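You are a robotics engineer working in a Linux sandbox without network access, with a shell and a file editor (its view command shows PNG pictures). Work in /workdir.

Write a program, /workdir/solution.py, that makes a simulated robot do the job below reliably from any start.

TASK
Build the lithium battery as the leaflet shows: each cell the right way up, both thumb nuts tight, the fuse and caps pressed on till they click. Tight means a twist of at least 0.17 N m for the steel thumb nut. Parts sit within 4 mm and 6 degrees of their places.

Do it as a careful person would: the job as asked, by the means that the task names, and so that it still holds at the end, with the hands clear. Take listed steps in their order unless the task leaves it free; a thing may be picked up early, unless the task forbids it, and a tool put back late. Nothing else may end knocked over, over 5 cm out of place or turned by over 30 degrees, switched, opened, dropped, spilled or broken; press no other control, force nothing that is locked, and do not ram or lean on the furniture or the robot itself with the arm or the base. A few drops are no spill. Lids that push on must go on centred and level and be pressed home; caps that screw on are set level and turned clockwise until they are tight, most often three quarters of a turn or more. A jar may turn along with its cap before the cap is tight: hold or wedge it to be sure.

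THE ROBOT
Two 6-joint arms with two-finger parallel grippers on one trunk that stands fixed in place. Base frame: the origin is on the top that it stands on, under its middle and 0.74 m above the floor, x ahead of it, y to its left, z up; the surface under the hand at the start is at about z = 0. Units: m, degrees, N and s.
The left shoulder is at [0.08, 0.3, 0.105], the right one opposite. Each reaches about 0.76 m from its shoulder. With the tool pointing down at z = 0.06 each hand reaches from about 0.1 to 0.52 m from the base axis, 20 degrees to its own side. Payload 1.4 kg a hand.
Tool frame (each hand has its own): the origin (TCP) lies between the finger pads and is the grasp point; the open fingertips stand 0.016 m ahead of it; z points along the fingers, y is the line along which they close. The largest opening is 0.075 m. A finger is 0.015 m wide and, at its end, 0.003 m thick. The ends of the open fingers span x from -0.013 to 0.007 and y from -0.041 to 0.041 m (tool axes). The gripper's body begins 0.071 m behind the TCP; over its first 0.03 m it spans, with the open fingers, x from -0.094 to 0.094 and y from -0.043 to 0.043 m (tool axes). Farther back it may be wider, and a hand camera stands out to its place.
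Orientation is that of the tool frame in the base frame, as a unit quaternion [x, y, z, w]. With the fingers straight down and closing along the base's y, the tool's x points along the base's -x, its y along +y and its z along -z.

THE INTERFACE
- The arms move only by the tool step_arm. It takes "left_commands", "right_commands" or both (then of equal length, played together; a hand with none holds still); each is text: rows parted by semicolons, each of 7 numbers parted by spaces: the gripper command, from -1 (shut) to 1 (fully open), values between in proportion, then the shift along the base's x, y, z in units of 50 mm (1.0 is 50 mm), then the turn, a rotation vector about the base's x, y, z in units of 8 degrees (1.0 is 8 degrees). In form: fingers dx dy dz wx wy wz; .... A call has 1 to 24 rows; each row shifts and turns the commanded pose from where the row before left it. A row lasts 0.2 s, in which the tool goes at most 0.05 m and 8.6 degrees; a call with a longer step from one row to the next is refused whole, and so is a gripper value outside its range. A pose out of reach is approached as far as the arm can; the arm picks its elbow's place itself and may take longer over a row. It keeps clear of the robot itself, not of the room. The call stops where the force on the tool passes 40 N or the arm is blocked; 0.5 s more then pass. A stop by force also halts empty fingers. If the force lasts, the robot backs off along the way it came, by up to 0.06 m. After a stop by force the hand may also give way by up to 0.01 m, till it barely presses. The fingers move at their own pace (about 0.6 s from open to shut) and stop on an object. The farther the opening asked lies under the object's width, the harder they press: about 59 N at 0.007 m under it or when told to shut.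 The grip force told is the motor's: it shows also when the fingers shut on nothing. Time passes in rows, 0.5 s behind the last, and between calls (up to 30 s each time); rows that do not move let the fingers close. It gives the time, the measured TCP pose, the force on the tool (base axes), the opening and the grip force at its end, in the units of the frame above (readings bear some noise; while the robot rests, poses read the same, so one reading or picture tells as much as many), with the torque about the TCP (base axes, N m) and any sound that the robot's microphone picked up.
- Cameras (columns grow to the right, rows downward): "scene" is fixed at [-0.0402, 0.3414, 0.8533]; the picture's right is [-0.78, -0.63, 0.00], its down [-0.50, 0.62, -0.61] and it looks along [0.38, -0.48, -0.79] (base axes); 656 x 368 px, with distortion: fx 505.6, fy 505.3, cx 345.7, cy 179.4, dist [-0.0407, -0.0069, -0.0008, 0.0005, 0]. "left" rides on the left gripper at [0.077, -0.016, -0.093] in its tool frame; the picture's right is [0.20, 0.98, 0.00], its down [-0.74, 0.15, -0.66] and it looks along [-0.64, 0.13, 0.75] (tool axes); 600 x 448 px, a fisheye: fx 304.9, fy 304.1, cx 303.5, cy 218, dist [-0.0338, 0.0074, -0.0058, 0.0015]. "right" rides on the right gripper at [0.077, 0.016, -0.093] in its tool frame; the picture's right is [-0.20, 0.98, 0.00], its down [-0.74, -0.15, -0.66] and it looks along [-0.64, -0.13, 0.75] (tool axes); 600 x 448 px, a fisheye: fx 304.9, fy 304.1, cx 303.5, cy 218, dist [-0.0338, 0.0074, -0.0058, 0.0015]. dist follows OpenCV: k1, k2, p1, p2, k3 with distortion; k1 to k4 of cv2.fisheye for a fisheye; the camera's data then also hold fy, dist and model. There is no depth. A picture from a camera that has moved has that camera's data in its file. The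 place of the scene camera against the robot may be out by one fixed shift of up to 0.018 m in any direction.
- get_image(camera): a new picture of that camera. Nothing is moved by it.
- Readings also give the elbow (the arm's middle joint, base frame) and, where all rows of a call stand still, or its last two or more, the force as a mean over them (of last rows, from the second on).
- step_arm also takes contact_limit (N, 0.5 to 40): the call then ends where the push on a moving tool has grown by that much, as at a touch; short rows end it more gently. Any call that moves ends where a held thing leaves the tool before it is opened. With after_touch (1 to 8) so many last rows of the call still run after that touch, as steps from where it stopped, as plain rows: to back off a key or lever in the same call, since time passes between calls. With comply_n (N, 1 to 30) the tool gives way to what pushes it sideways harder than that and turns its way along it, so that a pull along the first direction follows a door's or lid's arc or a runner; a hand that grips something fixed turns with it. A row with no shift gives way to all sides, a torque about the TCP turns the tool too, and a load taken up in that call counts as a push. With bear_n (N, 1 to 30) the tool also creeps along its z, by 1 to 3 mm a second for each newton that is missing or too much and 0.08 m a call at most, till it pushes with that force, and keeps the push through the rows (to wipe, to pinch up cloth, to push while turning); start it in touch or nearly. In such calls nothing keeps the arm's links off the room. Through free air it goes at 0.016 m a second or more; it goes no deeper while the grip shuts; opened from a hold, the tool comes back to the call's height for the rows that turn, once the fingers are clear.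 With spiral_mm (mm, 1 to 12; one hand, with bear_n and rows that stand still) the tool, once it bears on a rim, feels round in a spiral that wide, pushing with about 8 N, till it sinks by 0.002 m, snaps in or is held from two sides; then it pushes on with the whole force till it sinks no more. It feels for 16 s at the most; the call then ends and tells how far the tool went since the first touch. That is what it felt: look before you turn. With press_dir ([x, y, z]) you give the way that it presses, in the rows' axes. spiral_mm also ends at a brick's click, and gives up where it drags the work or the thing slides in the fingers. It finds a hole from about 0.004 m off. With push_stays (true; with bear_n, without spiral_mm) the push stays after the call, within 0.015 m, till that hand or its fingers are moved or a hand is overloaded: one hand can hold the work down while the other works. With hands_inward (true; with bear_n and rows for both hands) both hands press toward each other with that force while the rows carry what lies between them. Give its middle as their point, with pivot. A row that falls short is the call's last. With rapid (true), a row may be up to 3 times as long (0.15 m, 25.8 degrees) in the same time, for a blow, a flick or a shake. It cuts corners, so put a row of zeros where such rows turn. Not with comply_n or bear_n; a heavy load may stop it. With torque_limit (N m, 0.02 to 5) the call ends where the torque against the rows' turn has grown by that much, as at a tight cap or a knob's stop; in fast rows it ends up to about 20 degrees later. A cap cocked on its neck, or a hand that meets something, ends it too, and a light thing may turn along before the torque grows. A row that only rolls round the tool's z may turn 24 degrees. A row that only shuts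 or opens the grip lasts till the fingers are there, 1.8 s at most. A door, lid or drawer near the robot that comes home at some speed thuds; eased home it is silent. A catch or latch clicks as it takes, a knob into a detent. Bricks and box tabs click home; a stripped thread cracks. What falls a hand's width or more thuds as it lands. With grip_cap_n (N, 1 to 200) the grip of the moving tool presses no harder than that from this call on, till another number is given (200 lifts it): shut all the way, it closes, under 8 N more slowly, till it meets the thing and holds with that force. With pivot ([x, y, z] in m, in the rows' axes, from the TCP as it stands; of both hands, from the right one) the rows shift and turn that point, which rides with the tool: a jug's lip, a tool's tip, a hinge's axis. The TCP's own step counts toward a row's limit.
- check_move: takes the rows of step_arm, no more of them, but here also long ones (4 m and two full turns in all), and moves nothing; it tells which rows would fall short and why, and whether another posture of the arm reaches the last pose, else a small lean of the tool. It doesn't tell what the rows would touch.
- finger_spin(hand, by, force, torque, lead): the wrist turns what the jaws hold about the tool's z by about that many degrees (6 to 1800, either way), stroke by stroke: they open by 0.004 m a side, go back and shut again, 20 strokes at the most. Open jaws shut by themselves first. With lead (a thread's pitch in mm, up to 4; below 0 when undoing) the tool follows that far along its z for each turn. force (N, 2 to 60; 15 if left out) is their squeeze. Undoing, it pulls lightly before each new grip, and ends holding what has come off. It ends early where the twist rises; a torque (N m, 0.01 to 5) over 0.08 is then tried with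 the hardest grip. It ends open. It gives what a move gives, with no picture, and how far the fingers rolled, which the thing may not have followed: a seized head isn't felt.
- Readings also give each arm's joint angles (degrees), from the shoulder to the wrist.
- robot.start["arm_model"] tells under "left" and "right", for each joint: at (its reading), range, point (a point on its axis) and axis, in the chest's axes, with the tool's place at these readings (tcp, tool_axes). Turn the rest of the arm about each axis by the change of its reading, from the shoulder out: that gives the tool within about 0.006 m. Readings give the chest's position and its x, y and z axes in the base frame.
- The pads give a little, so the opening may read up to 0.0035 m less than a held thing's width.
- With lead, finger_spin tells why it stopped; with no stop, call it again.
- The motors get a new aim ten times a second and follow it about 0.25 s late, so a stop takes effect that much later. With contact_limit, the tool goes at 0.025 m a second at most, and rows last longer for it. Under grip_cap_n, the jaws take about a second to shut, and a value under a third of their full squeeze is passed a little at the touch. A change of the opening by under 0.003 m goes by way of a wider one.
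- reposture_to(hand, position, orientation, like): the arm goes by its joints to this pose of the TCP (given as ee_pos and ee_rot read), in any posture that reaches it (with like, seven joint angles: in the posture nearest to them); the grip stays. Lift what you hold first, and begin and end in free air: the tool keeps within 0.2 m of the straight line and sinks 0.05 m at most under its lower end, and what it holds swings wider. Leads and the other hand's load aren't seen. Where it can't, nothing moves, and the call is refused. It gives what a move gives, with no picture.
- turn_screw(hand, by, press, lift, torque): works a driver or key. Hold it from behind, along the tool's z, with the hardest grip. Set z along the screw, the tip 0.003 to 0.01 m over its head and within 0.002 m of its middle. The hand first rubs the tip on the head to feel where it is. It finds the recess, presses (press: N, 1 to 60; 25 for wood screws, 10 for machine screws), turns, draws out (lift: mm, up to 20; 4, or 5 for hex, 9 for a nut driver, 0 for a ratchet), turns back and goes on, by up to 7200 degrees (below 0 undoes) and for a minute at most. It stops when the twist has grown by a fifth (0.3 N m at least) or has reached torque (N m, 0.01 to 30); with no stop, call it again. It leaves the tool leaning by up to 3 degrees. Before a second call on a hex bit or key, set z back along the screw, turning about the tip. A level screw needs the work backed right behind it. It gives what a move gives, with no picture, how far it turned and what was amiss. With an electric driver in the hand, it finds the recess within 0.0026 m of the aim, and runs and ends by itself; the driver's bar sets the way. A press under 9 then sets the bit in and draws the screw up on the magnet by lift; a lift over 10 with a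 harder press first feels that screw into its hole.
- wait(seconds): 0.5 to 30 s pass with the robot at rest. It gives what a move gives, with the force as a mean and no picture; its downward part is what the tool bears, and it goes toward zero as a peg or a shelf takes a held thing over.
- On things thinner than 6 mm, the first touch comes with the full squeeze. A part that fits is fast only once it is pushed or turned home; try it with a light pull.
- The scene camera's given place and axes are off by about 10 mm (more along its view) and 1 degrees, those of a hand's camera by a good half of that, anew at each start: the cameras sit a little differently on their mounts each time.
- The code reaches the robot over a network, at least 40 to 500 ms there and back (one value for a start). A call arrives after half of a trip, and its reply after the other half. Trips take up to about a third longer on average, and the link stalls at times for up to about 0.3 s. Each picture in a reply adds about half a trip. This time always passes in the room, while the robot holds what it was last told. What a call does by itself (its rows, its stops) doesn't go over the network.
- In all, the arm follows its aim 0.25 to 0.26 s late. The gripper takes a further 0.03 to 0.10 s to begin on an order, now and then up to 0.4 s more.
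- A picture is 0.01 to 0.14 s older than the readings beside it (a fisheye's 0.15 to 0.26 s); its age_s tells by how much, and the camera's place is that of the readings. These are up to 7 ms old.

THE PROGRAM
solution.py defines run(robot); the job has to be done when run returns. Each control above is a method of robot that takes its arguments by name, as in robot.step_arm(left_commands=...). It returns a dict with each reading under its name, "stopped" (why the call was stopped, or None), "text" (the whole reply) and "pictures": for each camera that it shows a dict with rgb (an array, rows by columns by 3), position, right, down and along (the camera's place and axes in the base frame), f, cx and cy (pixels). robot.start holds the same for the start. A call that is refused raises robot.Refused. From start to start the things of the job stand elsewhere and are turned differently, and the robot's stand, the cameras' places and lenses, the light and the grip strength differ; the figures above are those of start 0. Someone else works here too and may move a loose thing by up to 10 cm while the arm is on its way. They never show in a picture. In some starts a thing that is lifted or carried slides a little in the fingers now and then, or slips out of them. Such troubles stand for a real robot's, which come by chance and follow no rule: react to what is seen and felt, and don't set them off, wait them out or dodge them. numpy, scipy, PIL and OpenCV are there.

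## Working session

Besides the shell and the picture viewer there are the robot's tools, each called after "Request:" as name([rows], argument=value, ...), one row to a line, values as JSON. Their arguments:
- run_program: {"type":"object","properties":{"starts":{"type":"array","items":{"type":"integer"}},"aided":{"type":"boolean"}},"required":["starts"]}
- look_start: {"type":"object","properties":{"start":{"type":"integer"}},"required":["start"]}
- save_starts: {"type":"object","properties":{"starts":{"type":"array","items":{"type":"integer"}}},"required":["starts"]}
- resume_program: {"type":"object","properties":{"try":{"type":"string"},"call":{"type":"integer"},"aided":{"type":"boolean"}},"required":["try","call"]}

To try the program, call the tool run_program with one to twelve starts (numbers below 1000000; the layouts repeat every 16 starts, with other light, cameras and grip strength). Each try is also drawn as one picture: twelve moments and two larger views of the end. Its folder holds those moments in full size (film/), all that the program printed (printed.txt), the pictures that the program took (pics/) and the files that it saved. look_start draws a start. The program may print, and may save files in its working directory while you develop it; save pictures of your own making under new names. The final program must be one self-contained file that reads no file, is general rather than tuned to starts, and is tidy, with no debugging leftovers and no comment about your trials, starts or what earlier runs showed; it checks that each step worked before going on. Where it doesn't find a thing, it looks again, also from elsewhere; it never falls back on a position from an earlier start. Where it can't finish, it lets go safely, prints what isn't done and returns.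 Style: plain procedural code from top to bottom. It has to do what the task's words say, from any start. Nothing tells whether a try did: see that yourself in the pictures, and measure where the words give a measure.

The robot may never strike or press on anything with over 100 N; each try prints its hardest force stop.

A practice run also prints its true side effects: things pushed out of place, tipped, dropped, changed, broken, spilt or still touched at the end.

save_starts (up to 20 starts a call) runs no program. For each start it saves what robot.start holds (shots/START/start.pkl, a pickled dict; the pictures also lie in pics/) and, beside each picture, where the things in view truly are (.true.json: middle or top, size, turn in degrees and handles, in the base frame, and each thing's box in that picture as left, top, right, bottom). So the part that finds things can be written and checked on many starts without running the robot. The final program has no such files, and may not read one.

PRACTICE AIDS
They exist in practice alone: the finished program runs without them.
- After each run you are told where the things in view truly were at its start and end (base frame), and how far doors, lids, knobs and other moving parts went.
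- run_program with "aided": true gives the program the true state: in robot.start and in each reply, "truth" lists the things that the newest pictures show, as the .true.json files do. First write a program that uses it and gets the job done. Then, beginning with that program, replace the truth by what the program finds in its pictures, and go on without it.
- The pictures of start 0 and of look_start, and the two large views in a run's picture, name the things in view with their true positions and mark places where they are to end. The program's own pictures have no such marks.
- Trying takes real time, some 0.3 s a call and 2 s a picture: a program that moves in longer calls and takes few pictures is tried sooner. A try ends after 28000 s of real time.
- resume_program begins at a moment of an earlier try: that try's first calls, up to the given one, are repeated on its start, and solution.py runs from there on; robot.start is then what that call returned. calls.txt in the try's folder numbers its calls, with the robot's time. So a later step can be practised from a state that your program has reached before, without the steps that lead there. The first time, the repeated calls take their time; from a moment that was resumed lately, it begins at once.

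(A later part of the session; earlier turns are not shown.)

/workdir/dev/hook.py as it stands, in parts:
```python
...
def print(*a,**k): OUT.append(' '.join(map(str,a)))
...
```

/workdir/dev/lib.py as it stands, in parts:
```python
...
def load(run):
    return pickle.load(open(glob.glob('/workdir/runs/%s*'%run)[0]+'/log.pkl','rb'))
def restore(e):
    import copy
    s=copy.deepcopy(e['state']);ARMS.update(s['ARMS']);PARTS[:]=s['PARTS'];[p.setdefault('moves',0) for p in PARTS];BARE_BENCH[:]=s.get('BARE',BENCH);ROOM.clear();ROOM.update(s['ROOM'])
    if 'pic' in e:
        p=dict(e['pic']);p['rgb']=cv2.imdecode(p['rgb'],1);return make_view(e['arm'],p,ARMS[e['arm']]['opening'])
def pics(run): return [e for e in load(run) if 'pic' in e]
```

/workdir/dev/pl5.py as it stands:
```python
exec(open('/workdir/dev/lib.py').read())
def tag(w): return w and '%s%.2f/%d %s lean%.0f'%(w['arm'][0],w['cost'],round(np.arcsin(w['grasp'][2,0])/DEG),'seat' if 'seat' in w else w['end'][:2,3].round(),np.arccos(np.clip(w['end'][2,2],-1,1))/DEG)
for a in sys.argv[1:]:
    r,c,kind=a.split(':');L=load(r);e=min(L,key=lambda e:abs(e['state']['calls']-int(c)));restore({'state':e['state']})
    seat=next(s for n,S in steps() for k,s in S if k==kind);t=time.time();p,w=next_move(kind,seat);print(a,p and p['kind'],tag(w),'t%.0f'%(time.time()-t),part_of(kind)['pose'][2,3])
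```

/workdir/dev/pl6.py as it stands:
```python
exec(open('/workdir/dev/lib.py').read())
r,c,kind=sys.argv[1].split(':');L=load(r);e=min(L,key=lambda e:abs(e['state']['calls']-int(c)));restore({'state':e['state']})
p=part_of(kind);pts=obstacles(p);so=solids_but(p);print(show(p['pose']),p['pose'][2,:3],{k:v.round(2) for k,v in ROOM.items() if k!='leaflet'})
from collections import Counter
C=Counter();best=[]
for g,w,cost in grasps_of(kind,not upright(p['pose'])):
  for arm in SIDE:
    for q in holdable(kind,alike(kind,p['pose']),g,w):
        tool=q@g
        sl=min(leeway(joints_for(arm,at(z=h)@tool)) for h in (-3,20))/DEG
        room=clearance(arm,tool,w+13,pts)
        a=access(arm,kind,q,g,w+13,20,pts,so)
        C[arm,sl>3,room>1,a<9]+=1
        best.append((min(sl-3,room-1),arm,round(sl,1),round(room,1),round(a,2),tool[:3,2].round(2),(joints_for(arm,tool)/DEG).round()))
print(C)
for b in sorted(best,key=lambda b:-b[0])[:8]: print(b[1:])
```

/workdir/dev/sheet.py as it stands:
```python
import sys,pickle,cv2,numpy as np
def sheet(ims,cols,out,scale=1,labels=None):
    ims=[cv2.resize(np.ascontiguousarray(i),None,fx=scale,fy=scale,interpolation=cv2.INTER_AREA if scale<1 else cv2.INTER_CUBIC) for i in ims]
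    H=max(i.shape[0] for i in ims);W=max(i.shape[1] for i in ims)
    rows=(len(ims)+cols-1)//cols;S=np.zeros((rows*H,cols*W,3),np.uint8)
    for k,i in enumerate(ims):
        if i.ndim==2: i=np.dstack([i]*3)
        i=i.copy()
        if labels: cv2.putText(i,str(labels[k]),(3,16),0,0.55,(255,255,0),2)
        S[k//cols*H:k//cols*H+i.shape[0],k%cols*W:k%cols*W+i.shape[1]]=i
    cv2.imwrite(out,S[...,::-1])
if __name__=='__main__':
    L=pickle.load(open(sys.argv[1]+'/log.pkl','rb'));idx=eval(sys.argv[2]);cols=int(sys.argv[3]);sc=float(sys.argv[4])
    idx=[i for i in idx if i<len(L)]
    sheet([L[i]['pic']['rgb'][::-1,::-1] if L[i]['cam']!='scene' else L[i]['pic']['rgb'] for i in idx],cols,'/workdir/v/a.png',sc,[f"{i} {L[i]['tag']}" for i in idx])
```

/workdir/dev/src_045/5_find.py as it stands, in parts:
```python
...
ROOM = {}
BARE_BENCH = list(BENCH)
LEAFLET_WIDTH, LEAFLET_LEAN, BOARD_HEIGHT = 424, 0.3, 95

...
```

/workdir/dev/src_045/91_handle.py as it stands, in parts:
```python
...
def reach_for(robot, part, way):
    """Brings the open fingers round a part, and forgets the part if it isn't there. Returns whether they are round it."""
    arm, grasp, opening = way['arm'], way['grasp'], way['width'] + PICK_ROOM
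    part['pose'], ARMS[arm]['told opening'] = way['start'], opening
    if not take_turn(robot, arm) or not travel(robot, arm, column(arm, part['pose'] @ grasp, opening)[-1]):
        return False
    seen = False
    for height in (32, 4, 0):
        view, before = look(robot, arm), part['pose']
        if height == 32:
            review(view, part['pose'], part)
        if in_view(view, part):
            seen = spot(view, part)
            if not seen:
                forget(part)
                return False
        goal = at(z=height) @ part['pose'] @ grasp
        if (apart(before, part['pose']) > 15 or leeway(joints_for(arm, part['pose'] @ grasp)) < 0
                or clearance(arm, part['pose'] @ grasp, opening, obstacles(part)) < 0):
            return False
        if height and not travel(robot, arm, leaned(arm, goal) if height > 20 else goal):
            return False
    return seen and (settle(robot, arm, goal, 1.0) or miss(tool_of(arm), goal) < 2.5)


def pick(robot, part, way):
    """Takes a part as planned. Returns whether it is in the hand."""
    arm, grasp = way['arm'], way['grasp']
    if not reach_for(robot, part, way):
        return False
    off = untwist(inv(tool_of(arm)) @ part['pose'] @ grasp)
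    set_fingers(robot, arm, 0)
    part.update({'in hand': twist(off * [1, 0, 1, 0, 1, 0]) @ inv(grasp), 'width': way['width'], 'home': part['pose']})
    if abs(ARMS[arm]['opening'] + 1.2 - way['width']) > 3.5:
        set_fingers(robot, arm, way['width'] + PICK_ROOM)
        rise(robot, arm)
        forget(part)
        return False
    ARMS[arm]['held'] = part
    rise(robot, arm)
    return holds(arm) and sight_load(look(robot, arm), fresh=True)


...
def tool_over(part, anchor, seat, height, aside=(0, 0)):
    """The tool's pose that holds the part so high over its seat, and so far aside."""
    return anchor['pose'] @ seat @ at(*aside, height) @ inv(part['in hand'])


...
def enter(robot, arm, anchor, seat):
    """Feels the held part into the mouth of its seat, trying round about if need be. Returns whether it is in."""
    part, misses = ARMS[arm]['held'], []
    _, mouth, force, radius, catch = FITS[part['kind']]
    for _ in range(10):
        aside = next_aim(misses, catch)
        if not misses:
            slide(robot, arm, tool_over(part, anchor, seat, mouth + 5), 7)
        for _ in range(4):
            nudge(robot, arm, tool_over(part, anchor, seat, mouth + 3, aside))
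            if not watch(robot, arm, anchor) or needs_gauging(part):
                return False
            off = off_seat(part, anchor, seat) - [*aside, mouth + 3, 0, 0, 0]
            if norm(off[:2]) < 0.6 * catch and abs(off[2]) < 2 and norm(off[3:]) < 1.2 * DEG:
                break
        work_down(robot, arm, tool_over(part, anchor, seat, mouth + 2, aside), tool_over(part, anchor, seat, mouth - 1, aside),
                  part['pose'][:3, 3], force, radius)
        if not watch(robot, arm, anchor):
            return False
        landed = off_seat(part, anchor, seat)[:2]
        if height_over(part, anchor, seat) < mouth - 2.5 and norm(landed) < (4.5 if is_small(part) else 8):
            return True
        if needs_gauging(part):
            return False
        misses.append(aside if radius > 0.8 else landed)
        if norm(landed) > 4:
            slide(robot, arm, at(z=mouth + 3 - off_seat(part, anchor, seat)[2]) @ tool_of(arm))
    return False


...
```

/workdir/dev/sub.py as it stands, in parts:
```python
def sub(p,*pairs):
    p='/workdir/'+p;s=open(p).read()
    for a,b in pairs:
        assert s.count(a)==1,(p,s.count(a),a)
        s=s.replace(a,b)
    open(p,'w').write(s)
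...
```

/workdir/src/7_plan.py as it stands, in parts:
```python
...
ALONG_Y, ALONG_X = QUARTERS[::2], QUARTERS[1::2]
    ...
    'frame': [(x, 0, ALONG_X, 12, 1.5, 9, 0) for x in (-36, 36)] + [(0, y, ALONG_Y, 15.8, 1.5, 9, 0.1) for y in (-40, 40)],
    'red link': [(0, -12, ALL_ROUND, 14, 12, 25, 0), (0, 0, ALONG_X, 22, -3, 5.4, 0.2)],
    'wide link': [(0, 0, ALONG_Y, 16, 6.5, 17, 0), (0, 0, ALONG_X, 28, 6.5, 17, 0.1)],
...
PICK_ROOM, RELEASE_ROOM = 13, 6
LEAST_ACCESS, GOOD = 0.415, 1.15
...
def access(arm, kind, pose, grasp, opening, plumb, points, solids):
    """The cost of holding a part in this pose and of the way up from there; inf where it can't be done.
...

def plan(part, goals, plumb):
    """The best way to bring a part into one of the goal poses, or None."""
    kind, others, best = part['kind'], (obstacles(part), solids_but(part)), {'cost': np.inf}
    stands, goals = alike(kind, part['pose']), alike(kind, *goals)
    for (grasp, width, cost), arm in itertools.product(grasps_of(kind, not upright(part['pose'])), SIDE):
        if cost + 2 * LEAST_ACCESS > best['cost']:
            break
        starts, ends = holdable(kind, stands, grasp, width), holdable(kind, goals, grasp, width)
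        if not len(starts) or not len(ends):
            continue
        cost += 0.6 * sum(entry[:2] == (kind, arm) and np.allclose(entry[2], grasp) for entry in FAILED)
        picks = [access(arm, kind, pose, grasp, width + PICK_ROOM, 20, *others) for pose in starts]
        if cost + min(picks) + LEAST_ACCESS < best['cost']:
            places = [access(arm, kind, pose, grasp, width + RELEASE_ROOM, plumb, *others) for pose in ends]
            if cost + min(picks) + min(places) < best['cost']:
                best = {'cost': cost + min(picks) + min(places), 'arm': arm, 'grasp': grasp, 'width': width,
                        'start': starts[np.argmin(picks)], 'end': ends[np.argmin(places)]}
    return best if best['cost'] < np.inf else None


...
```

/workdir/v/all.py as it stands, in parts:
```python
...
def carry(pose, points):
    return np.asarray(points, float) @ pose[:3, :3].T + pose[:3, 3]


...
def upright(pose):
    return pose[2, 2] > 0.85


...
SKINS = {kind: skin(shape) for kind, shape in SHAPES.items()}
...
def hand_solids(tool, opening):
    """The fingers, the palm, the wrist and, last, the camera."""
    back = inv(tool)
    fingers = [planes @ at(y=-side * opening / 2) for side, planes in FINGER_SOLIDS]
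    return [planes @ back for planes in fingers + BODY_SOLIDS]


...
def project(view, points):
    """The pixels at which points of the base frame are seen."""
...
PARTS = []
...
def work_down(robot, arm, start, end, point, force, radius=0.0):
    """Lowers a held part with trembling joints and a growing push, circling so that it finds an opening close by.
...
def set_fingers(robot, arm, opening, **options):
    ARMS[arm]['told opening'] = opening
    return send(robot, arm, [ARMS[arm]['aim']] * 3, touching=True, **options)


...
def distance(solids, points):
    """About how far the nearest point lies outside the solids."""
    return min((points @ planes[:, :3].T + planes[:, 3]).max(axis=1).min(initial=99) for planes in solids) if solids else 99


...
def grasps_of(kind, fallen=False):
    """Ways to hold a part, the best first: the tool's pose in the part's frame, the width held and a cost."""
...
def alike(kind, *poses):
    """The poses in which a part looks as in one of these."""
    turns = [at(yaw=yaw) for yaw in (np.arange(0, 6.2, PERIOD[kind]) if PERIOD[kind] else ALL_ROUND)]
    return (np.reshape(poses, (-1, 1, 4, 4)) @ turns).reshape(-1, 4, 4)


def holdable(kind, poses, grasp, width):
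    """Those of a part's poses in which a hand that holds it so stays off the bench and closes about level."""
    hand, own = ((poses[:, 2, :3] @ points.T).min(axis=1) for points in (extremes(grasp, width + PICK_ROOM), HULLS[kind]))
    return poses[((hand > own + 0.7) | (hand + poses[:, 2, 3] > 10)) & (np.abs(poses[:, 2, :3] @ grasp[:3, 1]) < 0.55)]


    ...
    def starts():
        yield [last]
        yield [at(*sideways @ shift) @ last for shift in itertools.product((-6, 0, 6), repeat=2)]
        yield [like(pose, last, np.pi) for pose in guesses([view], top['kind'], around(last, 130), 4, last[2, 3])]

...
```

View /workdir/v/a.png

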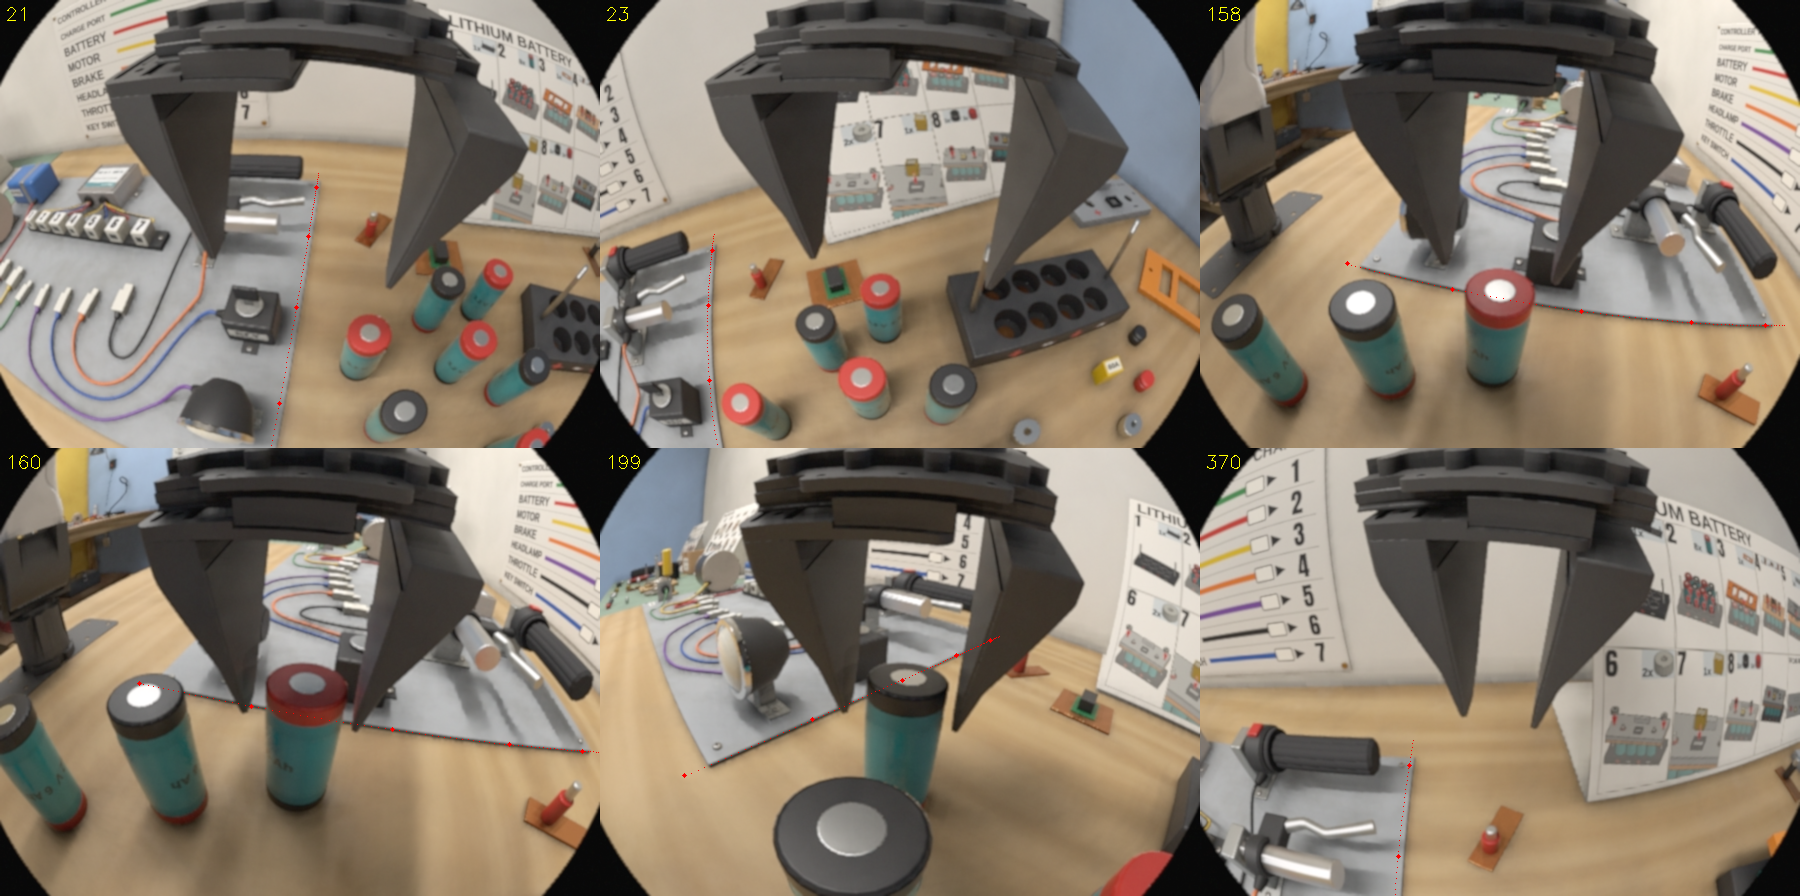

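```bash
cd /workdir; export OMP_NUM_THREADS=1; cat > dev/bd3.py <<'E'
exec(open('/workdir/dev/lib.py').read())
board,_,V=pickle.load(open('/workdir/v/bd.pkl','rb'))
for n,obs in dict(throttle={21:(301,167),23:(86,241),158:(565,268),160:(580,239),370:(177,308)},bar={21:(279,225),23:(67,314),158:(470,242),160:(487,209),199:(327,156),370:(138,429)},
   lamp={199:(137,168),21:(213,415)},lampside={199:(150,215),21:(256,425)},key={21:(245,292),23:(57,385)},red={370:(57,282),23:(20,250),158:(520,183),160:(535,163)},lever={21:(303,202),23:(84,280),158:(520,267),160:(537,235),370:(175,380)}).items():
    f=lambda p:np.concatenate([project(V[c],p[None])[0]-[599-x,447-y] for c,(x,y) in obs.items()])
    r=least_squares(f,[450,board+30,40]);print(n,r.x-[0,board,0],r.fun.round())
E
python3 dev/bd3.py
```

```text
throttle [561.37  13.33  55.53] [-1. -2.  3. -0. -1. -1. -2. -0.  1. -0.]
bar [456.34  20.98  58.22] [-2. -0.  2.  6.  0. -2.  2.  1.  1. -3.  0. -0.]
lamp [266.11  29.83  75.77] [-3.  0.  2. -2.]
lampside [265.61   7.76  51.1 ] [-6.  1.  4. -6.]
key [385.11  42.61  38.19] [ 0. -2.  1.  2.]
red [555.51 120.56  81.14] [-0. -3.  6. -1. -5. -4.  1.  2.]
lever [497.23   3.04  55.28] [-1. -0.  1.  3.  2. -2.  1.  1.  1.  0.]
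```

```bash
cd /workdir; export OMP_NUM_THREADS=1; sed -i 's/LEAFLET_WIDTH, LEAFLET_LEAN, BOARD_HEIGHT = 424, 0.3, 95/LEAFLET_WIDTH, LEAFLET_LEAN, BOARD_HEIGHT = 424, 0.3, 80/' src/5_find.py
python3 - <<'E'
s=open('/workdir/dev/lib.py').read()
s=s.replace("ROOM.update(s['ROOM'])\n","ROOM.update(s['ROOM'])\n    if 'board' in ROOM: ROOM['board'][1,3]=-BOARD_HEIGHT\n")
open('/workdir/dev/lib.py','w').write(s)
E
sed -i "s/tool\[:3,2\].round(2),/tool[:3,2].round(2),tool[:3,0].round(2),/" dev/pl6.py
python3 dev/pl6.py "045_start100:385:red link"; python3 dev/pl5.py "045_start100:385:red link"; cat dev/f2.py; cat dev/pl.py
```

```text
[524.94 240.29   5.76 -97.67 -59.23 -82.51] [ 0.99  0.   -0.17] {'wall': array([[  0.  ,   1.  ,   0.  , 445.55]]), 'board': array([[  0.  ,  -1.  ,   0.  , 302.45],
       [  0.  ,   0.  ,   1.  , -80.  ]])}
Counter({('right', np.False_, np.False_, False): 36, ('left', np.False_, np.False_, False): 20, ('left', np.True_, np.False_, False): 16})
('left', np.float64(22.2), np.float64(-3.8), inf, array([ 0.12,  0.24, -0.96]), array([-0.45, -0.86, -0.27]), array([ -4.,  43.,  68.,  62., -11., -69.]))
('left', np.float64(8.7), np.float64(-4.9), inf, array([-0.08, -0.15, -0.99]), array([ 0.46,  0.87, -0.17]), array([ -5.,  46.,  64.,  73.,  12., 109.]))
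('left', np.float64(18.7), np.float64(-7.3), inf, array([ 0.08,  0.16, -0.98]), array([-0.45, -0.87, -0.18]), array([ -2.,  45.,  64.,  65.,  -6., -68.]))
('right', np.float64(-6.4), np.float64(-3.8), inf, array([ 0.12,  0.24, -0.96]), array([-0.45, -0.86, -0.27]), array([50., 77., 14., 74., -3., -9.]))
('right', np.float64(-6.4), np.float64(-7.3), inf, array([ 0.08,  0.16, -0.98]), array([-0.45, -0.87, -0.18]), array([50., 77., 14., 78., -2., -9.]))
('right', np.float64(-6.4), np.float64(-0.7), inf, array([-0.13,  0.28, -0.95]), array([-0.53, -0.83, -0.17]), array([ 47.,  78.,  14.,  81., -17.,  -8.]))
('right', np.float64(-6.4), np.float64(-4.7), inf, array([-0.18,  0.2 , -0.96]), array([-0.52, -0.85, -0.08]), array([ 47.,  78.,  14.,  85., -16.,  -9.]))
('right', np.float64(-6.4), np.float64(-8.7), inf, array([-0.22,  0.13, -0.97]), array([-0.5 , -0.87, -0.  ]), array([ 47.,  79.,  14.,  90., -15., -10.]))
045_start100:385:red link None None t11 5.757034586244094
# planning of rescues from the survey states: layout kind lean side yaw...
exec(open('/workdir/dev/lib.py').read())
S=pickle.load(open('/workdir/v/states.pkl','rb'))
def go(job):
    k,kind,lean,side,yaw=job
    restore({'state':S[k]})
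    for a in ARMS.values(): a['held']=None
    order=['plus cell','minus cell','frame','wide link','red link','black link','cover','nut','fuse','red cap','black cap']
    gone=order[:order.index(kind)]*('cell' not in kind)
    PARTS[:]=[p for p in PARTS if p['kind'] not in gone]
    if 'cell' not in kind: PARTS.append({'kind':'battery','pose':part_of('holder')['pose'],'seat':at(),'moves':0})
    p=part_of(kind);p['pose']=at(*p['pose'][:2,3],0,yaw*DEG)@lying(kind,lean*DEG,side*DEG)
    t=time.time();w=plan_rescue(p)
    print('L%d'%k,kind,lean,side,'yaw',yaw,p['pose'][:2,3].round(),'->',w and '%s c%.2f lean %.0f tilt0 %.0f camz %.0f'%(w['arm'],w['cost'],np.arccos(np.clip(w['end'][2,2],-1,1))/DEG,np.arccos(-(w['start']@w['grasp'])[2,2])/DEG,(w['start']@w['grasp']@GIVEN_MOUNT['right'])[2,3]),'t%.0f'%(time.time()-t),flush=True)
if __name__=='__main__':
    from multiprocessing import Pool
    rng=np.random.default_rng(int(sys.argv[1]));J=[]
    for kind in ('plus cell','red link','nut','fuse','red cap'):
        for lean,side in FALLS[kind]:
            for _ in range(int(sys.argv[2])): J.append((int(rng.integers(16)),kind,lean,side,int(rng.integers(-180,180))))
    Pool(2).map(go,J,1)
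# pl.py layouts... : dry run of the planner
exec(open('/workdir/dev/lib.py').read())
S=pickle.load(open('/workdir/v/states.pkl','rb'))
def tag(w): return '%s%.1f/%d'%(w['arm'][0],w['cost'],round(np.arcsin(w['grasp'][2,0])/DEG))
O=[]
def move(robot,part,way):
    if 'seat' in way:
        if way['cost']>1.7: O.append('%s:%s'%(part['kind'],tag(way)))
        A=part_of(FITS[part['kind']][0]);part.update(seat=A['seat']@way['seat'],pose=A['pose']@way['seat'])
    else:
        O.append('(%s %s)'%(part['kind'],tag(way)));part['pose']=way['end'];part['moves']+=1
    return True
def survey(robot): return True
def search(*a): return False
def fasten(robot,*N):
    for n in N:
        s=plan_strokes(n);O.append('st%d'%((s['last']-s['first'])/DEG) if s else 'NOSTROKE')
    return True
def go(k):
    restore({'state':S[k]});t=time.time();O[:]=['L%d'%k];U=['cells', 'frame', 'links', 'cover', 'nuts', 'fuse', 'caps']
    for a in ARMS.values(): a['held']=None
    build(None,U)
    print(*O,U or '','t%.0f'%(time.time()-t),flush=True)
if __name__=='__main__':
    from multiprocessing import Pool
    Pool(2).map(go,[int(a) for a in sys.argv[1:]] or range(16),1)
```

```bash
cd /workdir; export OMP_NUM_THREADS=1; cat > /tmp/ed.py <<'E'
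exec(open('/workdir/dev/sub.py').read())
sub('src/7_plan.py',
("""(0, 0, ALONG_X, 22, -3, 5.4, 0.2)],""","""(0, 0, ALONG_X, 22, -3, 5.4, 0.2), (0, 0, ALONG_Y, 62, -3, 5.4, 0.8)],"""),
("""def plan(part, goals, plumb):""",'''def pick_access(arm, kind, poses, grasp, width, others):
    """The least cost of taking a part in one of these poses, that pose, and the fingers' opening: less where it is tight."""
    for room, extra in ((PICK_ROOM, 0), (RELEASE_ROOM, 0.8)):
        costs = [access(arm, kind, pose, grasp, width + room, 20, *others) for pose in poses]
        if min(costs) < np.inf:
            break
    return min(costs) + extra, poses[np.argmin(costs)], width + room


def plan(part, goals, plumb):'''),
("""        picks = [access(arm, kind, pose, grasp, width + PICK_ROOM, 20, *others) for pose in starts]
        if cost + min(picks) + LEAST_ACCESS < best['cost']:""","""        taking, start, opening = pick_access(arm, kind, starts, grasp, width, others)
        if cost + taking + LEAST_ACCESS < best['cost']:"""),
("""            if cost + min(picks) + min(places) < best['cost']:
                best = {'cost': cost + min(picks) + min(places), 'arm': arm, 'grasp': grasp, 'width': width,
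                        'start': starts[np.argmin(picks)], 'end': ends[np.argmin(places)]}""",
"""            if cost + taking + min(places) < best['cost']:
                best = {'cost': cost + taking + min(places), 'arm': arm, 'grasp': grasp, 'width': width, 'opening': opening,
                        'start': start, 'end': ends[np.argmin(places)]}"""))
sub('src/91_handle.py',
("way['arm'], way['grasp'], way['width'] + PICK_ROOM","way['arm'], way['grasp'], way['opening']"),
("set_fingers(robot, arm, way['width'] + PICK_ROOM)","set_fingers(robot, arm, way['opening'])"),
("""                break
        work_down(robot, arm, tool_over(part, anchor, seat, mouth + 2""","""                break
        if norm(off[:2]) > 5:
            return False
        work_down(robot, arm, tool_over(part, anchor, seat, mouth + 2"""))
E
python3 /tmp/ed.py; python3 dev/pl5.py "045_start100:385:red link" 045_start93:927:fuse; W=170 dev/lg.sh 045_start93 400 v | sed -n 1,200p | grep -n "begin\|pick\|STOP\|False\|adopt\|forget" | tail -50
```

```text
045_start100:385:red link red link l1.10/65 [177.  14.] lean100 t6 5.757034586244094
045_start93:927:fuse None None t13 0.0
6:# begin minus cell call 59 pic 24 t 268 cpu 38
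8:  pick True minus cell left c1.24 tilt-16 w30.9 [ 1.4 -0.   1.4  0.   0.5 -0.2] @69
38:# begin plus cell call 112 pic 47 t 403 cpu 47
40:  pick True plus cell left c0.84 tilt-0 w31.0 [ 0.1  0.1 -0.8 -0.  -0.1  0. ] @122
59:# begin plus cell call 146 pic 61 t 499 cpu 51
61:  pick True plus cell left c1.21 tilt-16 w31.4 [-1.3  0.  -0.4 -0.   0.4  0.3] @158
77:# begin minus cell call 179 pic 74 t 589 cpu 56
79:  pick True minus cell right c1.11 tilt-0 w31.0 [-0.5  0.2 -1.2 -0.  -0.4  0. ] @191
81:  approach False @193
94:# begin minus cell call 213 pic 86 t 705 cpu 63
96:  pick True minus cell left c1.17 tilt-8 w31.0 [ 0.5  0.1  0.2 -0.   0.6  0. ] @229
98:  STOP@230 stopped in row 11 (left hand): the held thing left the tool; the commanded pose is now the measured one
100:  approach False @230
101:  forget minus cell(448,162 lean9) free_hand @230
103:  adopt minus cell(453,95 lean90) @233
104:  adopt minus cell(455,92 lean90) @237
108:  pick True minus cell left c0.95 tilt-60 w30.5 [ 1.  -0.1  0.9  0.   0.2  0. ] @247
109:  forget minus cell(178,50 lean90) set_down @257
112:  adopt minus cell(182,50 lean90) @261
113:  adopt minus cell(181,48 lean89) @263
117:  STOP@275 stopped in row 11 (right hand): the held thing left the tool; the commanded pose is now the measured one
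118:  pick False minus cell right c0.99 tilt45 w0.0  @275
119:  forget minus cell(185,47 lean90) free_hand @275
121:  adopt minus cell(176,17 lean90) @278
122:  adopt minus cell(175,15 lean90) @280
126:  STOP@290 stopped in row 12 (right hand): the held thing left the tool; the commanded pose is now the measured one
127:  pick False minus cell right c1.02 tilt50 w0.2  @290
128:  forget minus cell(174,17 lean90) free_hand @290
130:  adopt minus cell(156,-17 lean90) @294
131:  adopt minus cell(154,-18 lean90) @296
134:  reach_for False @308
135:  pick False minus cell right c1.09 tilt55 w45.0  @308
139:  reach_for False @325
140:  pick False minus cell right c1.19 tilt55 w44.6  @325
145:  pick True minus cell right c1.30 tilt60 w31.0 [ 0.3 -0.3  0.2  0.  -0.2  0.1] @339
146:  forget minus cell(340,200 lean0) set_down @350
149:  adopt minus cell(343,203 lean1) @353
150:  adopt minus cell(337,202 lean0) @357
153:  pick True minus cell left c1.50 tilt-8 w31.0 [-0.5  0.1  0.1 -0.   0.3  0.1] @367
169:# begin plus cell call 388 pic 139 t 1304 cpu 147
171:  pick True plus cell right c1.14 tilt-0 w30.8 [-0.   0.  -1.9 -0.   0.2  0. ] @404
192:# begin minus cell call 431 pic 155 t 1468 cpu 183
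194:  pick True minus cell left c1.50 tilt-24 w30.6 [-0.3  0.3  0.4 -0.   0.1  0.3] @446
```

```bash
cd /workdir; export OMP_NUM_THREADS=1; sed -i 's/w+13/w+R/g; s/^from collections/R=int(sys.argv[2]) if sys.argv[2:] else 13\nfrom collections/' dev/pl6.py; python3 dev/pl6.py 045_start93:927:fuse 6 | cut -c1-170; sed -n 296,340p runs/045_start93/calls.txt | cut -c1-150; R=045 python3 dev/multi.py 3 0.8 93:298,93:300,93:308,93:313,93:317,93:325
```

```text
[253.13 -47.83   0.     0.     0.    79.34] [0. 0. 1.] {'wall': array([[  0.  ,   1.  ,   0.  , 487.89]]), 'board': array([[  0.  ,  -1.  ,   0.  , 264.11],
       [  0.  ,   0.  ,   1.  , -80.  ]])}
Counter({('left', np.False_, np.False_, False): 52, ('right', np.True_, np.False_, False): 46, ('right', np.False_, np.False_, False): 42, ('left', np.True_, np.False_, F
('left', np.float64(45.1), np.float64(-0.3), inf, array([ 0.75, -0.14, -0.64]), array([-0.63,  0.12, -0.77]), array([-77.,  14., 118.,  16., -43., -54.]))
('right', np.float64(37.4), np.float64(-0.3), inf, array([ 0.75, -0.14, -0.64]), array([-0.63,  0.12, -0.77]), array([ 70.,   8., 125.,  40.,  51.,  77.]))
('left', np.float64(45.1), np.float64(-0.3), inf, array([ 0.75, -0.14, -0.64]), array([-0.63,  0.12, -0.77]), array([-77.,  14., 118.,  16., -43., -54.]))
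('right', np.float64(37.4), np.float64(-0.3), inf, array([ 0.75, -0.14, -0.64]), array([-0.63,  0.12, -0.77]), array([ 70.,   8., 125.,  40.,  51.,  77.]))
('right', np.float64(17.9), np.float64(-0.3), inf, array([ 0.34, -0.06, -0.94]), array([ 0.92, -0.17,  0.34]), array([  69.,    9.,  123.,   47.,   21., -100.]))
('right', np.float64(17.9), np.float64(-0.3), inf, array([ 0.34, -0.06, -0.94]), array([ 0.92, -0.17,  0.34]), array([  69.,    9.,  123.,   47.,   21., -100.]))
('left', np.float64(3.1), np.float64(-0.3), inf, array([ 0.46, -0.09, -0.88]), array([ 0.87, -0.16,  0.47]), array([-79.,  17., 116.,  31., -25., 115.]))
('right', np.float64(21.8), np.float64(-0.3), inf, array([ 0.46, -0.09, -0.88]), array([ 0.87, -0.16,  0.47]), array([ 73.,  11., 125.,  44.,  29., -96.]))
296 727.4 s get_image
297 735.8 s step_arm
298 736.3 s get_image
299 739.5 s step_arm
300 739.9 s get_image
301 741.6 s step_arm
302 742.0 s get_image
303 743.4 s step_arm
304 744.5 s step_arm
305 745.6 s step_arm
306 746.8 s step_arm
307 748.0 s step_arm
308 749.1 s step_arm
309 752.2 s step_arm
310 758.4 s step_arm
311 761.1 s step_arm
312 761.5 s get_image
313 771.1 s step_arm
314 773.6 s step_arm
315 774.0 s get_image
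316 777.3 s step_arm
317 777.8 s get_image
318 779.5 s step_arm
319 780.0 s get_image
320 781.5 s step_arm
321 782.6 s step_arm
322 783.8 s step_arm
323 784.9 s step_arm
324 786.0 s step_arm
325 787.1 s step_arm
326 790.1 s step_arm
327 796.2 s step_arm
328 798.9 s step_arm
329 799.3 s get_image
330 808.0 s step_arm
331 808.5 s get_image
332 811.8 s step_arm
333 812.3 s get_image
334 814.2 s step_arm
335 814.6 s get_image
336 817.2 s step_arm
337 819.0 s step_arm
338 822.4 s step_arm
339 822.8 s get_image
340 829.4 s step_armTraceback (most recent call last):
  File "/workdir/dev/multi.py", line 6, in <module>
    run,cs=a.split(':');L=load(run if '_' in run else os.environ['R']+'_start'+run);I=[i for i,e in enumerate(L) if 'pic' in e]
    ^^^^^^
ValueError: too many values to unpack (expected 2)
```

View /workdir/v/a.png

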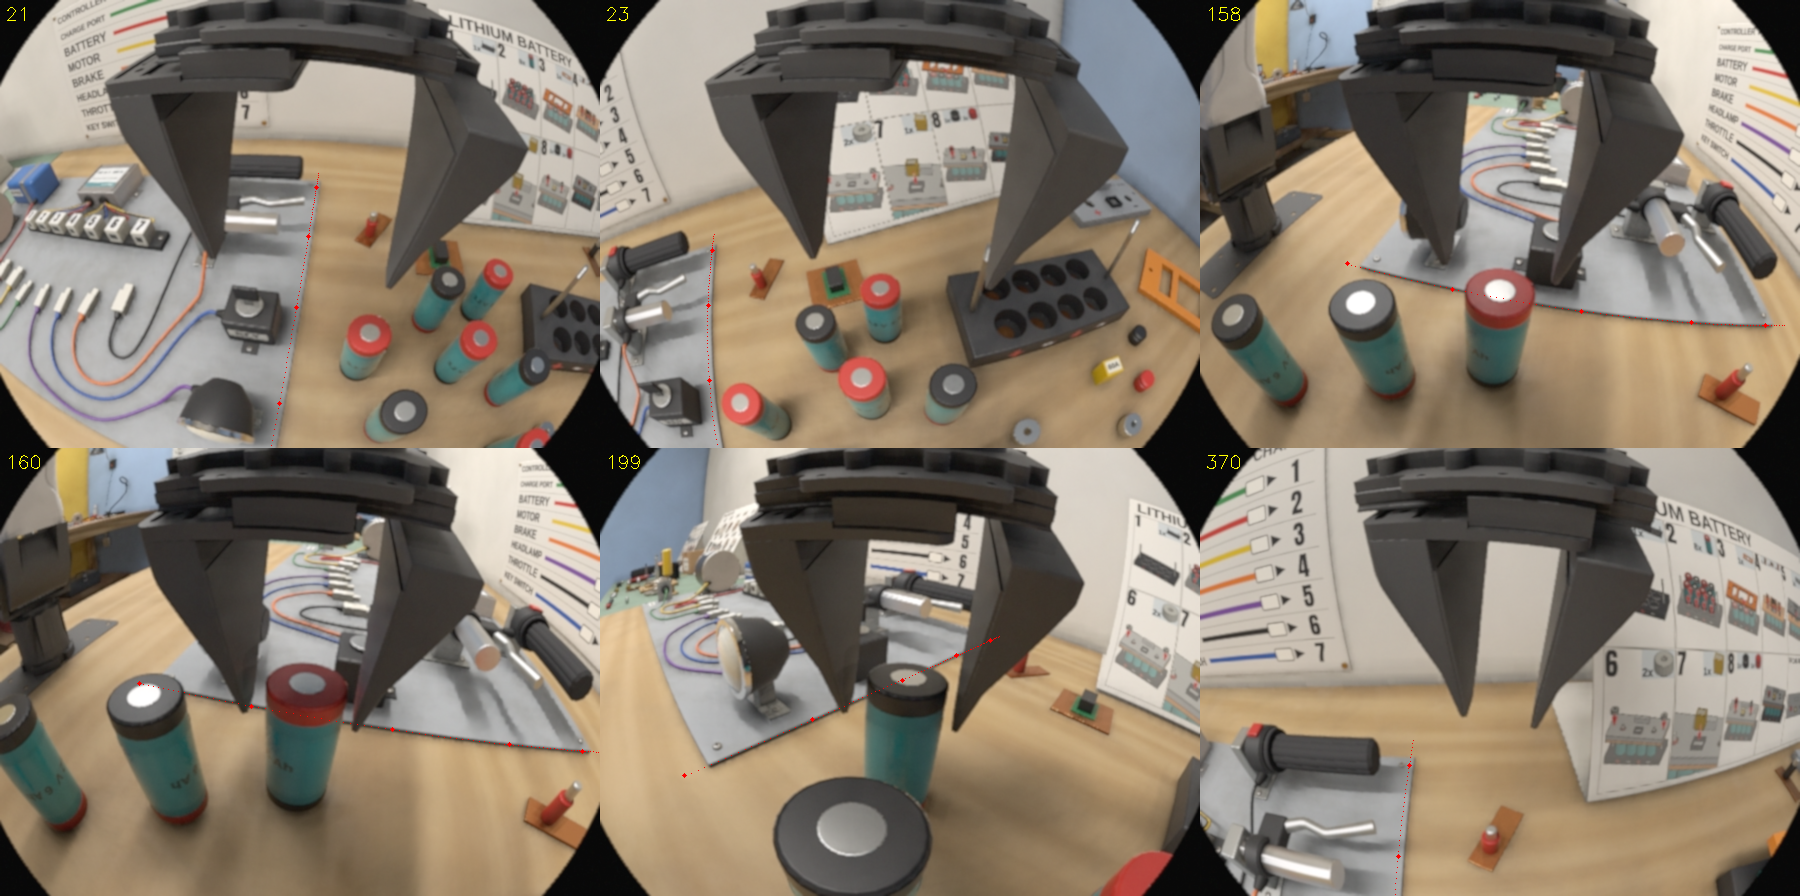

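```bash
cd /workdir; export OMP_NUM_THREADS=1; cat >> dev/pl6.py <<'E'
b=sorted(best,key=lambda b:-b[0])[0]
for g,w,cost in grasps_of(kind,not upright(p['pose'])):
    for q in holdable(kind,alike(kind,p['pose']),g,w):
        tool=q@g
        if np.allclose(tool[:3,2].round(2),b[5]):
            print([(o['kind'],round(distance(hand_solids(tool,w+R),carry(o['pose'],SKINS[o['kind']][0])),1)) for o in PARTS if o is not p],[round(distance([s],pts),1) for s in hand_solids(tool,w+R)]);sys.exit()
E
python3 dev/pl6.py 045_start93:927:fuse 6 | tail -1; R=045 python3 dev/multi.py 3 0.8 93:298,300,302 93:315,317,319
```

```text
[('holder', np.float64(-0.3)), ('cover', np.float64(6.8)), ('plus cell', np.float64(62.2)), ('minus cell', np.float64(49.4)), ('plus cell', np.float64(25.6)), ('plus cell', np.float64(37.8)), ('plus cell', np.float64(7.0)), ('minus cell', np.float64(12.6)), ('minus cell', np.float64(74.8)), ('wide link', np.float64(33.7)), ('black link', np.float64(59.6)), ('red link', np.float64(19.8)), ('nut', np.float64(72.4)), ('nut', np.float64(20.5)), ('red cap', np.float64(87.6)), ('black cap', np.float64(99.0)), ('minus cell', np.float64(42.2)), ('frame', np.float64(5.9))] [np.float64(6.3), np.float64(17.1), np.float64(20.7), np.float64(-0.3), np.float64(5.9), np.float64(7.5), np.float64(7.9), np.float64(19.4), np.float64(21.9)]
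```

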